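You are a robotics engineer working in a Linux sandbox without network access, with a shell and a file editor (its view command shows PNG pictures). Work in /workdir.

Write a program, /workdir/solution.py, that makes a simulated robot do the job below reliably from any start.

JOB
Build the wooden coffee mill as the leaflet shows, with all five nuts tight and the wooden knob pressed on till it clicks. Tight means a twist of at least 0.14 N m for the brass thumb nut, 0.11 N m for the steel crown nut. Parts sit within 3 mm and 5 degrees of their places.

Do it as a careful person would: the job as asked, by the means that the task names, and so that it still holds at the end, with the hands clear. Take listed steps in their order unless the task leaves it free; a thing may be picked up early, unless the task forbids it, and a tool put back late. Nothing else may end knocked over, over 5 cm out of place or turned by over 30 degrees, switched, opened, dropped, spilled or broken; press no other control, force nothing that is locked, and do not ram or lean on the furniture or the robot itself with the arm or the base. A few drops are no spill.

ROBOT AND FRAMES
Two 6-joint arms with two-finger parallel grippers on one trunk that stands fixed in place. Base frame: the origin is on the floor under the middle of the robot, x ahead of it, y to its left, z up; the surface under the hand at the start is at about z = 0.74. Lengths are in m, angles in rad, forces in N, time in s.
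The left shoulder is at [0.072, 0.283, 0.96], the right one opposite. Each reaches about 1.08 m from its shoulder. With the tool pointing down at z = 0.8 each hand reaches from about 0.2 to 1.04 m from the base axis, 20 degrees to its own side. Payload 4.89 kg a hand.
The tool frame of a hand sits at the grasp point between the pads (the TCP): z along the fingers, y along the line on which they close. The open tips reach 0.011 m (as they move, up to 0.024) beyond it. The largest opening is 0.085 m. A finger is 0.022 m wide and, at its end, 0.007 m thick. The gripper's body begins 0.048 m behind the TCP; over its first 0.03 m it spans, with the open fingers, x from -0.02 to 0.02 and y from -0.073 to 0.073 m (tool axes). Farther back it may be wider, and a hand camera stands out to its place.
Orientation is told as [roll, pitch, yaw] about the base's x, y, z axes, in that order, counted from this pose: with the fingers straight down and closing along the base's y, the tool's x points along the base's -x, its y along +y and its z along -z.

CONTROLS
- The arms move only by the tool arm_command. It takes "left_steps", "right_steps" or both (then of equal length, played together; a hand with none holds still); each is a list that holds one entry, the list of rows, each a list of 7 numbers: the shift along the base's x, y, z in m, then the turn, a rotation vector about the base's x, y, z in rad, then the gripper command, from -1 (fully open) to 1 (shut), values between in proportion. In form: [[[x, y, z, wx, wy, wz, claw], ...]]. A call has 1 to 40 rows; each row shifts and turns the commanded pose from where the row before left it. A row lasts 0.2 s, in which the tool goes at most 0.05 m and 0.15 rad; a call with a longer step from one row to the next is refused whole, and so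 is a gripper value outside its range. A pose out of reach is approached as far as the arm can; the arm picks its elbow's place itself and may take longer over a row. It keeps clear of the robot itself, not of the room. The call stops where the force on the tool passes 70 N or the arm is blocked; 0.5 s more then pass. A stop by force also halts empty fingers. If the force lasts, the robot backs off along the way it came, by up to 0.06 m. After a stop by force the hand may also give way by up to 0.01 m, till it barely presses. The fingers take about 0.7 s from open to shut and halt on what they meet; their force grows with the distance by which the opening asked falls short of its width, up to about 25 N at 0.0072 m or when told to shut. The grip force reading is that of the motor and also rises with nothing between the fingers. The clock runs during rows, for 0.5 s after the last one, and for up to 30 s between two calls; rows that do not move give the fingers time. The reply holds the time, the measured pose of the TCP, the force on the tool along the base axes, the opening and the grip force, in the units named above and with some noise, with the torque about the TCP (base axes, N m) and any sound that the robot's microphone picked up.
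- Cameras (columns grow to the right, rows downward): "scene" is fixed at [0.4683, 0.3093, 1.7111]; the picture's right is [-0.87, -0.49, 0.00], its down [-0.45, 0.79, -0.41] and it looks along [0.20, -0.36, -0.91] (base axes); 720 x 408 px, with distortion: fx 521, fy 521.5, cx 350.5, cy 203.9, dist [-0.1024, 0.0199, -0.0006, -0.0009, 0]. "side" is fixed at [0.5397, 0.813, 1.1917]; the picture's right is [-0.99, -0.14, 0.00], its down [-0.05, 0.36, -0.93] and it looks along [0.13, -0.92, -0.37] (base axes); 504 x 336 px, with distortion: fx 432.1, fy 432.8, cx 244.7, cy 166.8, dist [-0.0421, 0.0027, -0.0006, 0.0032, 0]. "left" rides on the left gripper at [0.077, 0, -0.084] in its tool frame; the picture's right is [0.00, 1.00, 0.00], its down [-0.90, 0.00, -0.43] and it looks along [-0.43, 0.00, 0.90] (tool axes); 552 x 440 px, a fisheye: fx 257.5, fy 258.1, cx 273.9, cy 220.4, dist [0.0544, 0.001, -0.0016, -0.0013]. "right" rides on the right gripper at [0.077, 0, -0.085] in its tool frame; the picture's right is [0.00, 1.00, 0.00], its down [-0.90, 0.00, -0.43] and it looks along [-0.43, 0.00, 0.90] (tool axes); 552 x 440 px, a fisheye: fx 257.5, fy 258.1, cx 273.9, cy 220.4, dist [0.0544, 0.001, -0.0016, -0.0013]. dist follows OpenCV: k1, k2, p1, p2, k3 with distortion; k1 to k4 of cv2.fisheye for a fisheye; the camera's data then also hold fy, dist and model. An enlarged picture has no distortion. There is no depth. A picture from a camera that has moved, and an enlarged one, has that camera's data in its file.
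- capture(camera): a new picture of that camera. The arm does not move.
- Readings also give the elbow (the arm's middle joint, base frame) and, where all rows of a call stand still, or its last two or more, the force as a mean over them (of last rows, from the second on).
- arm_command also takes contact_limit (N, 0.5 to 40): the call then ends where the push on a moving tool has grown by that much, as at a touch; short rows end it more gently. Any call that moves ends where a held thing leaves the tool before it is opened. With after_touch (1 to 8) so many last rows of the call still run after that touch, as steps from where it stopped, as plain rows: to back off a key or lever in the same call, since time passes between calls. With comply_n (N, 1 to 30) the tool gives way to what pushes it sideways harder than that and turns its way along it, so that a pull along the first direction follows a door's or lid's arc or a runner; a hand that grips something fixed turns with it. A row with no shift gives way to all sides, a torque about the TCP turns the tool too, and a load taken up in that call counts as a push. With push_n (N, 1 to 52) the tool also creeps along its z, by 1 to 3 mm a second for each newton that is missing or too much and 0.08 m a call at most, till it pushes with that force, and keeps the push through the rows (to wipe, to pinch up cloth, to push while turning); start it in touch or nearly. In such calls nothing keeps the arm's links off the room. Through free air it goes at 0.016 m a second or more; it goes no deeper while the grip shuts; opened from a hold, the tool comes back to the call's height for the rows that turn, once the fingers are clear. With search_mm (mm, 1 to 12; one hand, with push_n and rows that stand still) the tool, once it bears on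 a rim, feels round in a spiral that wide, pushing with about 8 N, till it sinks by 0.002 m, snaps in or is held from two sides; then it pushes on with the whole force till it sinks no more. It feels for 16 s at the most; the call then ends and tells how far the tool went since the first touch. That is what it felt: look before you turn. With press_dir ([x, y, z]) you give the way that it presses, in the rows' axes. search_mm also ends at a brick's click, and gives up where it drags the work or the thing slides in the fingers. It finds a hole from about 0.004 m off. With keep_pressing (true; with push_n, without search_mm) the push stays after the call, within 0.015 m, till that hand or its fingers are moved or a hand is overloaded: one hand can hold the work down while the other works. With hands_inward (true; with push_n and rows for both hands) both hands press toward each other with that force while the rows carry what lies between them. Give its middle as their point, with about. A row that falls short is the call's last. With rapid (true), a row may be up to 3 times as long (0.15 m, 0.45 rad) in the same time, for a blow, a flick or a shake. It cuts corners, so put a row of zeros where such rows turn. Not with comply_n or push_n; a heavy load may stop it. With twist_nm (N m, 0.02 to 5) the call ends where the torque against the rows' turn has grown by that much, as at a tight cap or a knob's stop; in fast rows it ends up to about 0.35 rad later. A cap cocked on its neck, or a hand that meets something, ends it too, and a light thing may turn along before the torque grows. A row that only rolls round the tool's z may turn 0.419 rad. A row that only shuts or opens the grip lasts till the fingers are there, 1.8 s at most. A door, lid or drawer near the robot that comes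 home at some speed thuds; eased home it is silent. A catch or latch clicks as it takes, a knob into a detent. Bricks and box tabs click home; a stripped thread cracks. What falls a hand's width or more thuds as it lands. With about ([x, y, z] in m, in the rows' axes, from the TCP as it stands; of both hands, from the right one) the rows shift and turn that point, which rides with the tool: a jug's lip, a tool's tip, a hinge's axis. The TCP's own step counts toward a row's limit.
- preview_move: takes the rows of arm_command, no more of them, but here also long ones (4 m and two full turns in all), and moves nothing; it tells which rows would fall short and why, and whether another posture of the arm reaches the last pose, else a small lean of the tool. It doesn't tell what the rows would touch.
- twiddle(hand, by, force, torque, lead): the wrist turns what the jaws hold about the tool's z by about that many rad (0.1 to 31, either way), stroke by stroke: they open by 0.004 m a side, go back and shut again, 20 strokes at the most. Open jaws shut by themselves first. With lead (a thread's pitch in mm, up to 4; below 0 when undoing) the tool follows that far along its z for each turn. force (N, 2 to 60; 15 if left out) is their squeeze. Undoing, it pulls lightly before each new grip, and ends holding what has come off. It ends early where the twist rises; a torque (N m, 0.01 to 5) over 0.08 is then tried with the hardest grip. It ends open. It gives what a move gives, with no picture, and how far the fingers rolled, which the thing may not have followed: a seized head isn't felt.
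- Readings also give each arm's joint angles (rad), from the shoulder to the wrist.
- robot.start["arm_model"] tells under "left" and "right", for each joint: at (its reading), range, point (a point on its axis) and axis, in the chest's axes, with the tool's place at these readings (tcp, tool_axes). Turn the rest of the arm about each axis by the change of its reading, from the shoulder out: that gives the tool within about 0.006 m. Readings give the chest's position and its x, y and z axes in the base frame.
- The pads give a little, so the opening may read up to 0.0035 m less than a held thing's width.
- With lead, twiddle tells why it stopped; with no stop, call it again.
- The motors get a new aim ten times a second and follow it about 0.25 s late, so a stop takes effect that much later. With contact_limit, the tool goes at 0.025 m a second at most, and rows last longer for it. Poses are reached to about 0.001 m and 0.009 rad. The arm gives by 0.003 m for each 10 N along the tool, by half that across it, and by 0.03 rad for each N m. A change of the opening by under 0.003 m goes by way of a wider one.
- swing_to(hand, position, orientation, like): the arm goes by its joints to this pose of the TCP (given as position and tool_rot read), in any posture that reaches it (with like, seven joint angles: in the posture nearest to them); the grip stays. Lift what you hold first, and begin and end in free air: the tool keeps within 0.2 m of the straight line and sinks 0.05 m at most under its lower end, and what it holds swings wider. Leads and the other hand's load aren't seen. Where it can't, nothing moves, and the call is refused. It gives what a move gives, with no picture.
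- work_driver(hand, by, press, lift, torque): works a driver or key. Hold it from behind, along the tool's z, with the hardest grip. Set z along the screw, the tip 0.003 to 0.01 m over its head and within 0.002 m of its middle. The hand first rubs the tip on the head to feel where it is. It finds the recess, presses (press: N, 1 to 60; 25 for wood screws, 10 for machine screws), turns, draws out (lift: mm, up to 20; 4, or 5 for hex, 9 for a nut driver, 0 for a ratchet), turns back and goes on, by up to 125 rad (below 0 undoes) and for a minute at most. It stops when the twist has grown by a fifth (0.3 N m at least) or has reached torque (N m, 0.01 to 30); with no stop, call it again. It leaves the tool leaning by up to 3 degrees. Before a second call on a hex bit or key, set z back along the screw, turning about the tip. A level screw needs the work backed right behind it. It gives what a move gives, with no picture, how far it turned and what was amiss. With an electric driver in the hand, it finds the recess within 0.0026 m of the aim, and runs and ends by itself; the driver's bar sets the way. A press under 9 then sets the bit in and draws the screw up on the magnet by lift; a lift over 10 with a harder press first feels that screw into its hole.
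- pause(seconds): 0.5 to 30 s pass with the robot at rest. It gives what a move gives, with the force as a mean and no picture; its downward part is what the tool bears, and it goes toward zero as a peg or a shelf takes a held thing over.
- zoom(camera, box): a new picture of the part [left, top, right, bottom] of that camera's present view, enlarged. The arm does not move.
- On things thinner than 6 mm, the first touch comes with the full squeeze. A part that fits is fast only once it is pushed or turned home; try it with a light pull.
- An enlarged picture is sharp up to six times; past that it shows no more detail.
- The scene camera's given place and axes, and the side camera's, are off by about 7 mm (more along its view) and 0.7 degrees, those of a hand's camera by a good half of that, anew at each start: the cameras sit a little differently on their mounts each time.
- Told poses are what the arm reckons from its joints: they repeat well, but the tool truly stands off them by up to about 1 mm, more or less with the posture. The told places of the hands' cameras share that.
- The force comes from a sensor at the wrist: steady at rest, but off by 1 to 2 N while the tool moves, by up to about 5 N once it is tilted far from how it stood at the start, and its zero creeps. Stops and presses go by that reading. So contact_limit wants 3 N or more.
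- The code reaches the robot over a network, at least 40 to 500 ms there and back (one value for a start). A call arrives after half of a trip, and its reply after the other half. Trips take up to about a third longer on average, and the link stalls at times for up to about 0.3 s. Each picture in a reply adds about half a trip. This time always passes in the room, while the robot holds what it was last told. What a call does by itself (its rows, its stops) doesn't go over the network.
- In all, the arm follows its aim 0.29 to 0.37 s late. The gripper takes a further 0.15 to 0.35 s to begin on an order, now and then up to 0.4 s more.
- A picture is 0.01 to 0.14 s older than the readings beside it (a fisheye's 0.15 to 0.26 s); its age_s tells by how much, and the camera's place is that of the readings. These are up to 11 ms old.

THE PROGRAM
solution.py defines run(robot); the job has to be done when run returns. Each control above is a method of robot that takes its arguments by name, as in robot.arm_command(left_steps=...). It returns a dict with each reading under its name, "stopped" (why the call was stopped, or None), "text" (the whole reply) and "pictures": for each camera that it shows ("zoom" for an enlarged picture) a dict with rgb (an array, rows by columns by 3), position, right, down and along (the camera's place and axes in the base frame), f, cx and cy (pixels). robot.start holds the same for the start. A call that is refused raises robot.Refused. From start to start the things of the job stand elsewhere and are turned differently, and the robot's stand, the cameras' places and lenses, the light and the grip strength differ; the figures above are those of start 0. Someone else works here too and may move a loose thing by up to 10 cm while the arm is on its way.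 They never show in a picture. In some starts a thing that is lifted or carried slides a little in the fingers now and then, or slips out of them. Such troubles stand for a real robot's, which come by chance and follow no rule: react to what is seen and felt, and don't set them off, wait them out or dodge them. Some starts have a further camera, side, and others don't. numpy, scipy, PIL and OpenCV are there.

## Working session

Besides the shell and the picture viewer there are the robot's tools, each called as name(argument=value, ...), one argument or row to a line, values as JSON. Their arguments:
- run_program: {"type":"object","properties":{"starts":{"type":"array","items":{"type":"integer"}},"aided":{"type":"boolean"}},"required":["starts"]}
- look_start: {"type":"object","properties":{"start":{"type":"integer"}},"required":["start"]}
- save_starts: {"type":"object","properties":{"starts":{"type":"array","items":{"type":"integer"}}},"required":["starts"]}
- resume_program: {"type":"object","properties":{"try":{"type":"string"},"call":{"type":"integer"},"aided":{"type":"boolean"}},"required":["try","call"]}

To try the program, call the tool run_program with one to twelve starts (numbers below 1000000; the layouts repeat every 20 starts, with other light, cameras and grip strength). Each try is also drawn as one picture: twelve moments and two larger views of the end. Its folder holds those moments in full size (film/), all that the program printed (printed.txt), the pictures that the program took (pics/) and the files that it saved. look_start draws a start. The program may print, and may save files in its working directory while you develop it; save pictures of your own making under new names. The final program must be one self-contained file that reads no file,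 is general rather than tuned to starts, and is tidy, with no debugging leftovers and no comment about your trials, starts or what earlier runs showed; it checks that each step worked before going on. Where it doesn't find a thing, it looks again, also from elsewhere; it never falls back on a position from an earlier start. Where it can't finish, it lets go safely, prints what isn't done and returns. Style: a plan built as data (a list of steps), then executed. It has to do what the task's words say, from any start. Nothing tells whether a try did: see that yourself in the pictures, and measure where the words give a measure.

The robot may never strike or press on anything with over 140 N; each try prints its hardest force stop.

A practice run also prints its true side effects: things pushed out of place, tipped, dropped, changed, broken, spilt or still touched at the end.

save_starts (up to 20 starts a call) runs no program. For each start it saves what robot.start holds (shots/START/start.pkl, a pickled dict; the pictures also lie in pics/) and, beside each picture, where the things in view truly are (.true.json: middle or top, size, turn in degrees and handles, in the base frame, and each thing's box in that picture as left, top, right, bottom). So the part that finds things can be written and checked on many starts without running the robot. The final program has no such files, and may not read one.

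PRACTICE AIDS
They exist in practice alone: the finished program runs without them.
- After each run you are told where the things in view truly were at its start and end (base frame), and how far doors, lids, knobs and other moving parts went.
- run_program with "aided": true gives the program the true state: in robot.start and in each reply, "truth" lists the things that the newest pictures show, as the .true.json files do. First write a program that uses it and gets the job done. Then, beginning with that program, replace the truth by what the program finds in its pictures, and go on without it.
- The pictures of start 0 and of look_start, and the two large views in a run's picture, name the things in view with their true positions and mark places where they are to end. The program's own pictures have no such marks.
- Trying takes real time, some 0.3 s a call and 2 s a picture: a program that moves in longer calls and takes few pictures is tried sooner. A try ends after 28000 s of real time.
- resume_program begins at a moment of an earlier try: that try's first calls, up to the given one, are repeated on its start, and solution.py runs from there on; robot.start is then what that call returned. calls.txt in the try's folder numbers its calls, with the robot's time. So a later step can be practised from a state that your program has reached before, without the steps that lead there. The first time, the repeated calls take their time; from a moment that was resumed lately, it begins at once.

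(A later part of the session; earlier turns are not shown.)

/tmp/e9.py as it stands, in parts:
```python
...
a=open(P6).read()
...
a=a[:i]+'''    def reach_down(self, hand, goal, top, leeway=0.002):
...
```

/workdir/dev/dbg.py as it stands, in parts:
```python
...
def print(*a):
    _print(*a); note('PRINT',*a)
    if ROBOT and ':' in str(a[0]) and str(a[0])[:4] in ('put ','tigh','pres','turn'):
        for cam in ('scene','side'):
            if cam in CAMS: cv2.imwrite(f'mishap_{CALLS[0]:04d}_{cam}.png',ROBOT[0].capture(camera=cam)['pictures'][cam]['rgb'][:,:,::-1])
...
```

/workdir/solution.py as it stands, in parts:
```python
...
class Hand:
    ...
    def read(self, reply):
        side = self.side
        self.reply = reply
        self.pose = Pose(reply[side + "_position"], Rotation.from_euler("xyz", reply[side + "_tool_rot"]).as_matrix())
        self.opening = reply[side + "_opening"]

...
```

```bash
cd /workdir; cat dev/dbg.py; cat dev/cfg.py; cat dev/notes.sh; ls runs/036_start36 | head -60; head -c 1500 runs/036_start36/calls.txt
```

```text
import pickle as _pk, io as _io, os as _os, time as _time
np.set_printoptions(precision=4,suppress=True,linewidth=170)
_look=Hand.look; TAG=['']; CALLS=[0]
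def _look2(self,*a,**k):
    v=_look(self,*a,**k)
    _pk.dump(dict(side=self.side,tag=TAG[0],hp=v.hand_pose.p,hR=v.hand_pose.R,mp=self.mount.p,mR=self.mount.R,f=v.f,cx=v.centre[0],cy=v.centre[1],
        jpg=cv2.imencode('.png',v.rgb)[1],t=self.reply['time'],opening=self.opening),open(f'v{CALLS[0]:04d}.pkl','wb'))
    return v
Hand.look=_look2
_send=Hand.send
def _send2(self,rows,**k):
    r=_send(self,rows,**k)
    e=np.r_[self.pose.p-self.aim.p,Rotation.from_matrix(self.pose.R@self.aim.R.T).as_rotvec()]*1000
    LOG.write(f'      err {e.round(1)}\n')
    return r
Hand.send=_send2
class Spy:
    """Counts and logs the calls."""
    def __init__(s,robot): s._r=robot; s.start=robot.start; s.Refused=robot.Refused; s.truth=robot.start.get('truth')
    def __getattr__(s,name):
        f=getattr(s._r,name)
        def g(**k):
            t0=_time.time(); r=f(**k); CALLS[0]+=1
            if r.get('truth'): s.truth=r['truth']
            side='left' if 'left_steps' in k else 'right' if 'right_steps' in k else k.get('hand')
            if name=='preview_move': note('preview',r['text'][:150])
            elif side:
                o={a:b for a,b in k.items() if 'steps' not in a and a!='hand'}
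                extra=[l for l in r['text'].split('\n') if l.strip() and l not in str(r['stopped']) and not l.startswith(('left_','right_','time','chest','left j','right j','truth'))]
                F=r.get(side+'_mean force',r[side+'_contact_force'])
                LOG.write(f"#{CALLS[0]} {TAG[0]} t={r['time']} ({_time.time()-t0:.1f}s) {name} {side} {o or ''} p={r[side+'_position']} r={r[side+'_tool_rot']} F={F} T={r[side+'_torque']} w={r[side+'_opening']} g={r[side+'_grasp_force']} {'STOP '+str(r['stopped']).replace('the force on the tool changed by as much as was asked','touch').replace("; the commanded pose now lies on the row's line, as far along as the tool got",'') if r['stopped'] else ''} {' | '.join(extra)}\n"); LOG.flush()
            return r
        return g
class _Log:
    f=None
    def write(s,t):
        s.f=s.f or open('log.txt','w'); s.f.write(t)
    def flush(s): s.f.flush()
LOG=_Log()
def note(*a):
    t=' '.join(str(x) for x in a); LOG.write('   '+t+'\n'); LOG.flush()
def save_state(state,robot,name):
    class P(_pk.Pickler):
        def persistent_id(s,o):
            if o is robot: return ('robot',)
            if isinstance(o,type) and globals().get(o.__name__) is o: return ('g',o.__name__)
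            if isinstance(o,Kind):
                names=[k for k,v in globals().items() if v is o]
                return ('g',names[0] if names else 'FLAT_PANEL')
    P(open(f'state_{CALLS[0]:04d}_{name}.pkl','wb')).dump((state,CALLS[0]))
def load_state(robot,path):
    class U(_pk.Unpickler):
        def persistent_load(s,i): return robot if i[0]=='robot' else globals()[i[1]]
    state,CALLS[0]=U(open(path,'rb')).load()
    return state

def _who(k): return k.name+'*'*(k.part is not k)
_locate=locate
def locate(view,kind,guess,reach,turn=0.0):
    s,p=_locate(view,kind,guess,reach,turn)
    note(f'locate {_who(kind)} v{CALLS[0]} score {s:.2f} at {p.p[:2]} yaw {math.degrees(p.yaw):.1f} moved {((p.p-guess.p)*1000)[:2].round(1)} {math.degrees(wrap(p.yaw-guess.yaw)):.1f}')
    return s,p
_mb=Builder.measure_board
def _mb2(self,hand,t,yaw):
    g=t.pose; k=t.kind; t0=_time.time(); r=_mb(self,hand,t,yaw); m=getattr(t.kind,'middle',Pose())
    note(f'board {_who(k)} base {bool(t.base)} v{CALLS[0]} likeness {r:.2f} from {g.p.round(3)} {math.degrees(g.yaw):.0f} to {t.pose.p.round(4)} {math.degrees(t.pose.yaw):.0f} {type(t.kind).__name__} z {m.p[2]:.3f} n {m.R[:,2].round(2)} {_time.time()-t0:.0f}s'); return r
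Builder.measure_board=_mb2
_choose=Builder.choose
def _choose2(self,t,grip,*a):
    c=_choose(self,t,grip,*a); hand,grip,hold,pose,seat=c; seat=seat or pose
    note(f'choose {_who(t.kind)} {hand.side} w {grip.width} lean {math.acos(min(1,hold.R[2,2])):.2f} crowd {crowding(self.bench.reliefs((t,t.base)),hand.body(pose*hold,grip.opening)):.1f} rolls {hand.roll(pose*hold):.2f} {hand.roll(seat*hold):.2f} seat {seat.p.round(3)} {(seat*hold).R[:,2].round(2)}')
    return c
Builder.choose=_choose2
_lower=Builder.lower
def _lower2(self,hand,f,mouth,seat,groping):
    r=_lower(self,hand,f,mouth,seat,groping); e=((hand.pose*hand.load.upright).p-seat.p)*1000
    note(f'LOWER {f.kind.name} {r} off {e.round(1)}'); SUM.append(f'{f.kind.name.split()[-1]}:{hand.side[0]}{e[2]:.1f}'+('' if r else '!'))
    return r
Builder.lower=_lower2
_cand=Bench.candidates
def _cand2(self,views,kind,*a):
    r=_cand(self,views,kind,*a); CANDS[kind]=[p for s,p in r]
    note(f'cand {_who(kind)}',' '.join(f'{s:.2f}({p.p[0]:.3f},{p.p[1]:.3f},{math.degrees(p.yaw):.0f})' for s,p in r[:6 if kind is NUT else 3]))
    return r
Bench.candidates=_cand2
SUM=[]
_track=track
def track(v,o):
    p,s=_track(v,o); note(f'track v{CALLS[0]} {s:.2f}',(Pose().twist_to(p)[[0,2,4]]*(1000,1000,57.3)).round(1)); return p,s
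_follow=Builder.follow_load
def _follow2(self,hand):
    h=hand.load.held; _follow(self,hand)
    if hand.load.held is not h: print('SLIDE',hand.load.thing.kind.name,CALLS[0],(h.twist_to(hand.load.held)*np.repeat((1000,57.3),3)).round(1))
Builder.follow_load=_follow2
_sd=Builder.spin_down
def _sd2(self,hand,nut,grip):
    _sd(self,hand,nut,grip); note(f'screwed {nut.screwed:.1f}'); SUM.append(f'({nut.screwed:.1f})')
Builder.spin_down=_sd2
_lc=label_contrast
def label_contrast(v,s):
    r=_lc(v,s); note(f'label {r:.3f}'); return r
CANDS={}
def decoys(b):
    seen=[t.pose.p for t in b.bench.loose]; TAG[0]='decoy'
    for K in (KNOB,CROWN,LOCK,SPACER,WHEEL,BURR,NUT):
        for p in CANDS[K][:6 if K is NUT else 3]:
            if min(flat(p.p-q) for q in seen)<0.025 or p.p[0]>0.9 or p.p[1]>0: continue
            seen.append(p.p); h=b.hands[1]; b.engage(h)
            b.hover(h,p.p+UP*0.02,LOOKING_HEIGHT,h.pose.yaw,ANY_TURN); h.look(padded(p.p+UP*0.015,0.04)); note('decoy',K.name,p.p)
def run(robot):
    robot=Spy(robot); t0=_time.time(); ROBOT.append(robot); CAMS.extend(robot.start.get('pictures',{}))
    if CFG.get('state'):
        builder,first=load_state(robot,CFG['state']); _pk.dump(0,open('resumed','wb'))
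        for hand in builder.hands: hand.read(robot.start)
        if not hasattr(builder,'trail'): builder.trail=np.array([h.home.p for h in builder.hands])
        if 'before' in CFG: first=CFG['before'](builder,first)
    else: builder,first=Builder(robot),0
    global ATTEMPTS
    ATTEMPTS=CFG.get('attempts',ATTEMPTS)
    for index,step in enumerate(PLAN):
        if index<first or any(w in step[0] for w in CFG.get('skip',())): continue
        if index>=CFG.get('last',99): break
        TAG[0]=f's{index}'; note('=====',index,step[0],f'real {_time.time()-t0:.0f}', _time.strftime('%H:%M:%S'))
        views=builder.views
        if index>3: builder.views=[]
        if index>0 and (index>3 or CFG.get('last',99)<6): save_state((builder,index),robot,f's{index}')
        builder.views=views
        if not perform(builder,*step):
            print('FAILED',index,step[0]); break
        if step[1] is Builder.calibrate:
            h=[h for h in builder.hands if h.side==step[2]][0]; note('mount',h.told_mount.twist_to(h.mount)*1000)
        if step[1] is Builder.find_front: note('front',builder.bench.mill.pose.p,math.degrees(builder.bench.mill.pose.yaw))
        if step[1] is Builder.take_stock and CFG.get('decoys'): decoys(builder)
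    if 'after' in CFG: CFG['after'](builder)
    print(' '.join(SUM)); print(f'real {_time.time()-t0:.0f} s, calls {CALLS[0]}, sim {builder.hands[0].reply["time"]}',_time.strftime('%H:%M:%S'))
_print=print
def print(*a):
    _print(*a); note('PRINT',*a)
    if ROBOT and ':' in str(a[0]) and str(a[0])[:4] in ('put ','tigh','pres','turn'):
        for cam in ('scene','side'):
            if cam in CAMS: cv2.imwrite(f'mishap_{CALLS[0]:04d}_{cam}.png',ROBOT[0].capture(camera=cam)['pictures'][cam]['rgb'][:,:,::-1])
ROBOT=[]; CAMS=['scene']
CFG=dict(attempts=4)
#!/bin/bash
grep -v '^#\|  err' /workdir/runs/$1*/log.txt | grep -v 'cand \(rack\|top\|drawer\|hopper\|ring\|crank\|grind\|thumb nut \|spacer \|lock\|crown\|knob \)' | cut -c1-${2:-180}
calls.txt
film
film.png
log.txt
mishap_0182_scene.png
mishap_0183_side.png
mishap_0218_scene.png
mishap_0219_side.png
mishap_0580_scene.png
mishap_0581_side.png
mishap_0632_scene.png
mishap_0633_side.png
pics
printed.txt
solution.py
state_0057_s4.pkl
state_0064_s5.pkl
state_0085_s6.pkl
state_0110_s7.pkl
state_0131_s8.pkl
state_0151_s9.pkl
state_0177_s10.pkl
state_0282_s11.pkl
state_0300_s12.pkl
state_0344_s13.pkl
state_0365_s14.pkl
state_0409_s15.pkl
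state_0430_s16.pkl
state_0477_s17.pkl
state_0496_s18.pkl
state_0536_s19.pkl
state_0559_s20.pkl
state_0688_s21.pkl
state_0708_s22.pkl
state_0729_s23.pkl
state_0750_s24.pkl
state_0771_s25.pkl
state_0804_s26.pkl
state_0825_s27.pkl
state_0879_s28.pkl
state_0900_s29.pkl
state_0939_s30.pkl
v0003.pkl
v0005.pkl
v0007.pkl
v0010.pkl
v0012.pkl
v0014.pkl
v0016.pkl
v0018.pkl
v0020.pkl
v0023.pkl
v0025.pkl
v0027.pkl
v0029.pkl
v0031.pkl
v0033.pkl
v0035.pkl
v0036.pkl
v0038.pkl
1 3.6 s arm_command
2 6.3 s arm_command
3 6.6 s zoom
4 9.3 s arm_command
5 9.5 s zoom
6 12.0 s arm_command
7 12.3 s zoom
8 16.2 s arm_command
9 19.9 s arm_command
10 20.2 s zoom
11 22.9 s arm_command
12 23.1 s zoom
13 25.6 s arm_command
14 25.9 s zoom
15 28.8 s arm_command
16 29.1 s zoom
17 31.5 s arm_command
18 31.8 s zoom
19 34.5 s arm_command
20 34.8 s zoom
21 64.2 s arm_command
22 69.2 s arm_command
23 69.4 s zoom
24 73.3 s arm_command
25 73.6 s zoom
26 75.7 s arm_command
27 76.0 s zoom
28 79.5 s arm_command
29 79.8 s zoom
30 81.7 s arm_command
31 82.0 s zoom
32 84.0 s arm_command
33 84.2 s zoom
34 89.2 s arm_command
35 89.5 s zoom
36 89.9 s zoom
37 93.7 s arm_command
38 93.9 s zoom
39 101.0 s arm_command
40 107.4 s arm_command
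41 107.7 s zoom
42 111.8 s arm_command
43 112.0 s zoom
44 113.6 s arm_command
45 113.8 s zoom
46 118.5 s arm_command
47 118.8 s zoom
48 121.7 s arm_command
49 122.0 s zoom
50 124.9 s arm_command
51 125.2 s zoom
52 128.7 s arm_command
53 129.0 s zoom
54 131.5 s arm_command
55 131.8 s zoom
56 135.9 s arm_command
57 136.2 s zoom
58 164.0 s arm_command
59 169.1 s arm_command
60 169.4 s zoom
61 173.0 s arm_command
62 173.3 s zoom
63 176.2 s arm_command
64 176.5 s zoom
65 181.2 s arm_command
66 181.5 s zoom
67 183.5 s arm_command
68 185.8 s arm_command
69 187.9 s arm_command
70 190.3 s arm_command
71 190.5 s zoom
72 192.6 s arm_command
73 197.3 s arm_command
74 197.6 s zoom
75 198.1 s zoom
76 200.4 s arm_command
77 201.7 s arm_command
78 203.4 s arm_comm
```

```bash
cd /workdir; awk '{ if (length($0) > 120) n++ } END {print n}' solution.py; cat > /tmp/unused.py <<'E'
import ast,re,collections
src=open('/workdir/solution.py').read(); t=ast.parse(src)
defs=[]
for n in ast.walk(t):
    if isinstance(n,(ast.FunctionDef,ast.ClassDef)): defs.append(n.name)
for n in t.body:
    if isinstance(n,ast.Assign):
        for x in ast.walk(n.targets[0]):
            if isinstance(x,ast.Name): defs.append(x.id)
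    if isinstance(n,(ast.Import,ast.ImportFrom)): defs+=[a.asname or a.name for a in n.names]
for n in ast.walk(t):
    if isinstance(n,ast.Attribute) and isinstance(n.ctx,ast.Store): defs.append(n.attr)
use=collections.Counter()
for n in ast.walk(t):
    if isinstance(n,ast.Name) and isinstance(n.ctx,ast.Load): use[n.id]+=1
    if isinstance(n,ast.Attribute) and isinstance(n.ctx,ast.Load): use[n.attr]+=1
print([d for d in set(defs) if not use[d]])
for f in ast.walk(t):
    if isinstance(f,ast.FunctionDef):
        st={x.id for x in ast.walk(f) if isinstance(x,ast.Name) and isinstance(x.ctx,ast.Store)}|{a.arg for a in f.args.args}
        ld={x.id for x in ast.walk(f) if isinstance(x,ast.Name) and isinstance(x.ctx,ast.Load)}
        u=st-ld-{'_','self'}
        if u: print(f.name,u)
E
python3 /tmp/unused.py; python3 -c "import black" ; python3 -c "import yapf"; (time python3 dev/mock.py 1 7 9 12) 2>&1 | cut -c1-700
```

```text
86
['run', '__call__', '__mul__', '__len__', '__add__']
right_way_round {'view'}
1 t=1297 calls=489 pics=145 rrrrrrrrrrrlrrrrrrr [('r', 0.0, 0.0, np.float64(1.6), np.float64(0.4), 'drawer'), ('r', 0.12, 0.6, np.float64(1.5), np.float64(0.5), 'wall panel'), ('r', 0.12, 0.6, np.float64(2.1), np.float64(0.2), 'wall panel'), ('r', 0.3, 0.8, np.float64(1.5), np.float64(0.6), 'wall panel'), ('r', 0.12, 0.5, np.float64(1.5), np.float64(1.0), 'front rail'), ('r', 0.2, 8.5, np.float64(0.3), np.float64(0.3), 'thumb nut')] ['the spindle in look off 0.00 h 0.22', 'thumb nut 4 on its stud look off 0.02 h 0.34']
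7 t=1285 calls=485 pics=145 rrrlrrrrrrrlrrrrrrr [('r', 0.0, 0.0, np.float64(1.4), np.float64(0.1), 'drawer'), ('r', 0.12, 0.6, np.float64(2.0), np.float64(0.0), 'wall panel'), ('r', 0.3, 0.8, np.float64(2.0), np.float64(0.2), 'wall panel'), ('l', 0.12, 0.5, np.float64(0.3), np.float64(0.1), 'wall panel'), ('r', 0.0, 0.5, np.float64(1.7), np.float64(0.2), 'front rail'), ('r', 0.2, 0.5, np.float64(0.2), np.float64(0.0), 'thumb nut')] ['the spindle in look off 0.00 h 0.22', 'thumb nut 3 on its stud look off 0.00 h 0.23']
9 t=1278 calls=483 pics=145 llllllrlllllrrllllr [('l', 0.0, 0.0, np.float64(2.5), np.float64(0.1), 'top plate'), ('r', 0.4, 0.5, np.float64(0.1), np.float64(0.2), 'hopper')] ['the spindle in look off 0.00 h 0.22']
12 t=1281 calls=484 pics=145 rrrlrlrrrrrlrrrrrrr [('r', 0.12, 0.6, np.float64(1.9), np.float64(0.1), 'wall panel'), ('r', 0.3, 0.8, np.float64(1.2), np.float64(0.2), 'wall panel'), ('r', 0.0, 0.0, np.float64(2.0), np.float64(0.1), 'front rail'), ('l', 0.0, 0.0, np.float64(1.6), np.float64(0.0), 'top plate'), ('r', 0.4, 0.8, np.float64(0.1), np.float64(0.2), 'hopper')] ['the spindle in look off 0.00 h 0.22']

real	0m35.024s
user	0m31.219s
sys	0m3.851sTraceback (most recent call last):
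  File "<string>", line 1, in <module>
    import black
ModuleNotFoundError: No module named 'black'
Traceback (most recent call last):
  File "<string>", line 1, in <module>
    import yapf
ModuleNotFoundError: No module named 'yapf'
```

```bash
cd /workdir; mkdir -p bak3; cp dev/p*.py bak3/; cp solution.py bak3/solution_pre_tidy.py; awk '{ if (length($0) > 120) print FILENAME":"FNR":"length($0)":"$0 }' dev/p[0-9]_*.py | sed 's/^dev\///; s/_[a-z]*\.py//'
```

```text
p1:161:127:        self.warmth = np.log(cv2.GaussianBlur(self.rgb.astype(np.float32), (0, 0), 1.5) + 10.0) @ np.float32([1.0, -0.3, -0.7])
p1:187:122:            self._gradients[blur] = (cv2.Sobel(image, cv2.CV_32F, 1, 0) * gain, cv2.Sobel(image, cv2.CV_32F, 0, 1) * gain)
p1:213:127:        offset = steps[k] + (steps[1] - steps[0]) * np.clip(0.5 * (before - after) / (before - 2 * peak + after - 1e-9), -1, 1)
p2:30:121:    profile = [(0.011, half, 0.0), (0.011, half + 0.007, 0.0), (0.011, half + 0.013, 0.025), (0.018, half + 0.02, 0.038),
p2:32:122:    fingers = [(x * wide, side * y, tips + z) for wide, y, z in profile for x in (-1, -0.33, 0.33, 1) for side in (-1, 1)]
p2:66:121:        return np.cumsum([pose(WRIST), -0.0997 * forward / np.linalg.norm(forward), self.sign * 0.1333 * across], axis=0)
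p2:98:129:                                       rot_z(yaws[0] + s * (yaws[1] - yaws[0])) @ rot_vec(leans[0] + s * (leans[1] - leans[0]))))
p2:107:128:            length = 8 * max(np.linalg.norm(legs[:, :3], axis=1).max() / step, np.linalg.norm(legs[:, 3:], axis=1).max() / 0.14)
p2:153:123:        """Works points that ride with the hand (in its axes) exactly over their places, against the play of the joints."""
p2:160:122:            self.move(aim.nudged(np.r_[rot_z(2.4 * attempt) @ (0.003, 0.0, 0.0), 0.0, 0.0, 0.012 * (-1) ** attempt]), aim)
p3:8:122:    A part that lies on the table also has points on its upper skin, with their range of tint. fine holds the edges for an
p3:12:121:    def __init__(self, name, outline, period=0.0, skin=None, tints=None, fine=None, calm=None, bulk=(), least_score=0.55,
p3:45:131:    """A part that has fallen over toward -x. righted is the kind that it is to be again, and upright the pose of that kind's axes.
p3:52:123:        super().__init__(righted.name, Outline(levels, edges.tangents), period, skin, tints, edges, calm, least_score=0.45)
p3:76:123:        return max((pose, pose.turned(HALF)), key=lambda way: view.nearest_edges(self.bevel.placed(way), 0.0004)[2].mean())
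p3:80:127:    """A board that lies on something; middle is its pose beside a flat one's. It is laid flat or, if it is steep, stood up."""
p3:98:130:        upright = Pose.leaning((length / 2 * math.cos(tilt), 0.0, r0 * math.cos(tilt) - z0 * math.sin(tilt)), 0.0, QUARTER - tilt)
p3:99:127:        flanks = joined(line((0.0, a[1], a[0]), (0.0, b[1], b[0]), 0.001) for a, b in zip(profile, profile[1:]) if b[0] > a[0])
p3:114:128:             HALF, np.vstack([ring(0.02, 0.014), ring(0.05, 0.014)]), WOOD, bulk=ring(0.08, 0.0, 8)[1::2, :2], least_score=0.25,
p3:115:122:             calm=mirrored(joined(path(0.014, (x, 0.0), (x, 0.033), spacing=0.003) for x in (0.005, 0.012, 0.02))).points)
p3:123:123:            mirrored(path(0.016, (0.0, 0.068), (0.048, 0.068), (0.048, 0.058)) + path(0.016, (0.048, 0.05), (0.048, 0.022))
p3:125:135:            FULL, [(x, y, 0.016) for x in (-0.044, 0.044) for y in (-0.036, 0.0, 0.036)] + [(CUP[0], CUP[1] - 0.013, 0.022)] * 3, WOOD)
p3:126:135:PANEL, RAIL = (Kind(name, rectangle(0.0382, 0.003, z, 0.002) + mirrored(path(z, (0.0382, 0.0), (0.0382, 0.003), spacing=0.0003)), HALF,
p3:155:128:IN_THE_RACK = {RAIL: [(0.0, -0.054, 0.006)], PANEL: [(0.0, y, 0.006) for y in (-0.018, 0.018, 0.054)], SPINDLE: [(*CUP, 0.011)]}
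p3:159:129:LYING_SPINDLE = Rolled(SPINDLE, [(0.0, 0.002), (0.005, 0.003), (0.005, 0.0105), (0.008, 0.0105), (0.023, 0.005), (0.0865, 0.005),
p3:162:129:LYING_KNOB = Rolled(KNOB, [(0.0, 0.0085), (0.008, 0.0095), (0.018, 0.0128), (0.027, 0.0128), (0.032, 0.009)], (0, 2), 0.12, WOOD)
p3:167:124:    groove = path(0.083, (0.047, 0.053), (0.035, 0.053), (0.035, 0.0485), (0.039, 0.0485), (0.039, 0.0418), (0.035, 0.0418),
p3:169:132:    tops = groove + Outline(groove.points[:, [1, 0, 2]], groove.tangents[:, [1, 0, 2]]) + circle(0.002, 0.108, STUD_SPAN, STUD_SPAN)
p3:170:126:    flanks = joined(line((x, STUD_SPAN, 0.085), (x, STUD_SPAN, 0.106), 0.001) for x in (STUD_SPAN - 0.003, STUD_SPAN + 0.003))
p4:6:126:    """What the views show on a level grid at height z: edge directions (complex doubled angles), tints and edge strengths."""
p4:21:122:            return cv2.warpPerspective(image, warp @ [[1, 0, left], [0, 1, top], [0, 0, 1]], (right - left, bottom - top),
p4:51:124:        layers.append((level_maps(views, corner, shape, step, z + kind.calm[0, 2])[2], kind.calm, -0.5 / len(kind.calm), 0))
p4:55:132:        layers.append((np.interp(tint, (low - 0.1, low + 0.1, high, high + 0.2), (0, 1, 1, 0)), kind.skin, 0.3 / len(kind.skin), 0))
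p4:96:125:    """How a fallen board lies near a point: the share of its edges that bear it out, its kind, and its pose on the table."""
p4:97:129:    starts = [(score, pose * look.middle, look.edges) for look in board.slopes for z in (TABLE, RACK_TOP) for quarter in range(4)
p4:98:137:              for score, pose in search(views[:1], look, around(point, 0.03), z, 0.002, np.linspace(quarter, quarter + 1, 27) * QUARTER)]
p4:114:125:    scores = (sample(field, view.project(outline.points + shifts[:, None])) * wanted).sum((1, 2)) - 12 * np.abs(shifts[:, 2])
p4:120:132:LABEL_STRIP = np.dstack([*np.meshgrid(np.linspace(-0.028, 0.028, 141), np.linspace(-0.066, -0.056, 26)), np.full((26, 141), 0.002)])
p4:132:123:    return np.vstack([np.reshape(points, (-1, 3)) + (a * margin, b * margin, 0.0) for a in (-1, 0, 1) for b in (-1, 0, 1)])
p5:79:121:        """Finds the mill and the loose parts, but for one that is astray. A large part rules out others in its place."""
p5:87:124:            self.loose += [Thing(kind, pose) for _, pose in self.candidates(views, kind, others)[:wanted]] if wanted else []
p5:108:124:        """Where and how a part that is astray may lie: on the table, on the top plate, tilted on something, or in the rack.
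p5:130:128:            if not any(thing.kind.board and other.kind.board and flat(thing.pose.p - other.pose.p) < 0.025 for other in things):
p5:141:131:        return sum((other.board or other) is (kind.board or kind) and flat(pose.p - point) < 0.015 for other, point in self.doubts)
p5:144:123:        """Scores of free places that look like a kind, best first. Those that a close look did not bear out come later."""
p5:172:127:        self.clutter = mask * np.where(floor, TABLE - 0.1, TABLE + np.minimum(0.015 + 1.7 * depth, TALLEST)).astype(np.float32)
p6:52:124:    mark is what the part is aimed at; without one it is aimed by the posts. A part that is centred ends on the mill's axis,
p6:97:128:    stretch, roll = max(hand.stretch(pose), hand.stretch(pose.shifted(z=rise))), abs(hand.roll(pose)) + 0.6 * (1 - pose.R[2, 2])
p6:110:126:               for trust, widened in zip((1.0, 0.5), reliefs) for relief, margin, weight in zip(widened, MARGINS, (12, 4, 1)))
p6:134:126:        return [pose.p[2] + overlap(relief, np.vstack([hand.body(pose, hand.opening), pose(load)])) + 0.018 for pose in poses]
p6:195:128:                  key=lambda nut: flat(nut.pose.p - hand.base) + 3 * max(0.0, 0.15 - flat(nut.pose.p - self.bench.mill.pose.p)))
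p6:198:132:        for roll, x, y, z in ((2.5, 0, 0, 0), (1.3, 0, 0, 0.1), (1.3, 0, 0, 0), (0, 0, 0.06, 0), (0, -0.06, 0, 0), (0, 0, -0.06, 0),
p6:229:125:            score, pose = max((locate(view, kind, before * Pose((x, 0.0, 0.0)), reach, turn) for x in along_slot), key=FIRST)
p6:248:130:            score, pose = search(views, kind, around(guess.p, 0.012), guess.p[2], 0.001, guess.yaw + np.linspace(-0.1, 0.1, 9))[0]
p6:261:123:        """Looks closely at the places where a part that is astray may lie, and settles on the one that is most like it."""
p6:263:124:        for thing in self.bench.suspects(views, part, [part] + [look for look in RESCUES if look.part is part], self.trail):
p6:295:133:        """Measures the mill, and then the mark under a thing's place, from straight above. Gives the pose that the mark asks for."""
p6:328:124:        """The hand, its grip and pose on a thing, the thing's axes and the seat that need least effort and leave most room.
p6:356:121:                cost, pose = min(((taking(hand, grip, pose * hold), pose) for pose in kind.alike(thing.pose)), key=FIRST)
p6:357:121:                cost += 2 * (lean > 0) + 8 * lean + 40 * overhang(kind, hold.inverse()) + 0.4 * (hand is not self.worker)
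p6:430:131:        seats = [place * kind.raised for place in places] + [place for place in places if kind in RESCUES and abs(place.yaw) < 1.1]
p6:434:130:        self.bench.loose.insert(0, Thing(kind.righted, Pose.level(ends.p, ends.yaw)) if ends.R[2, 2] > 0.8 else Thing(kind, seat))
p6:437:129:        """Holds a flat board upright in the air for the other hand; or first moves it as it lies, where it is easier to take."""
p6:444:133:        goal = min((Pose.level(MEETING_POINT, side - 0.5 * hand.sign) * hand.load.upright.inverse() for side in (QUARTER, -QUARTER)),
p6:454:131:        """Takes a part up, after seeking and righting it if need be. Gives the hand that holds it and the part as it is to sit."""
p6:476:121:        """Brings open fingers down to a pose, by feel from where anything is near. They may stop short by the leeway."""
p6:489:122:        """How a picture shows a part shifted from its pose in the hand, and the share of its edges that bear this out."""
p6:496:126:        """Makes up for a part that has slid down or tipped, both from where it is due and from where it was seen at first."""
p6:525:124:            hand.move(hand.aim.at_height((thing.pose * hand.load.upright.inverse()).p[2] + fitting.entry + 0.01), step=0.01)
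p6:560:125:        """Pulls lightly at a part of some weight. If the mill comes along, the part is fast, and all is eased down again."""
p6:614:121:        """Measures a nut on its thread, and the crank if that is under it. Gives the hand's pose for turning the nut."""
p6:666:127:        """Turns the spindle by its crown nut till the crank points as in the leaflet, and back to the middle of their play."""
p6:692:125:        """Leaves both hands empty and parked, whatever they were doing. A part that is still held goes back where it was."""
p7:14:141:    fitting = Fitting(NUT, Grip(0.022, 0.004, 0.034, 0.031), seat_at(0.1, STUD_SPAN, STUD_SPAN, corner * QUARTER), 0.008, STUD, catches=True)
p7:16:136:            (f"tighten thumb nut {corner + 1}", Builder.tighten, Screwing(Grip(0.0225, 0.0045, 0.034, 0.031), NUT_ON_STUD, 0.094, 0.2))]
p7:28:137:     Fitting(DRAWER, Grip(0.058, 0.022, 0.072, 0.068, ((0.0, 0.01, QUARTER), (0.0, 0.01, -QUARTER))), seat_at(0.014, y=-0.0135), 0.069)),
p7:32:127:    ("put the front rail in", Builder.mount, Fitting(RAIL, Grip(0.006, 0.0135, 0.02, 0.014), seat_at(0.058, y=-0.045), 0.025)),
p7:34:122:     Fitting(PLATE, Grip(0.0435, 0.002, 0.058, 0.056, ((0.0, 0.0352, 0.0), (0.0, -0.0352, 0.0))), seat_at(0.084), 0.024)),
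p7:36:127:    ("put the ring burr in", Builder.mount, Fitting(BURR, Grip(0.048, 0.017, 0.06, 0.058), seat_at(0.078), 0.016, PLATE_HOLE)),
p7:39:133:    ("put the hopper on", Builder.mount, Fitting(HOPPER, Grip(0.02, 0.03, 0.032, 0.03), seat_at(0.094), 0.091, SHAFT, centred=True)),
p7:40:121:    ("put the spacer on", Builder.mount, Fitting(SPACER, Grip(0.018, 0.002, 0.03, 0.026), seat_at(0.134), 0.051, SHAFT)),
p7:41:126:    ("put the grind wheel on", Builder.mount, Fitting(WHEEL, Grip(0.04, 0.0015, 0.052, 0.048), seat_at(0.146), 0.039, SHAFT)),
p7:42:124:    ("put the lock ring on", Builder.mount, Fitting(LOCK, Grip(0.026, 0.0015, 0.038, 0.034), seat_at(0.154), 0.031, SHAFT)),
p7:44:137:     Fitting(CRANK, Grip(0.02, 0.002, 0.032, 0.028, ((0.0, 0.0, 0.0), (0.0, 0.0, HALF))), seat_at(0.163), 0.022, SQUARE, sideways=True)),
p7:45:141:    ("put the crown nut on", Builder.mount, Fitting(CROWN, Grip(0.0235, 0.0015, 0.035, 0.032), seat_at(0.181), 0.004, THREAD, catches=True)),
p7:48:133:     Fitting(KNOB, Grip(0.0255, 0.012, 0.038, 0.036), seat_at(0.002, CRANK_THROW), 0.024, PIN, on=CRANK, catches=True, clicks=True)),
```

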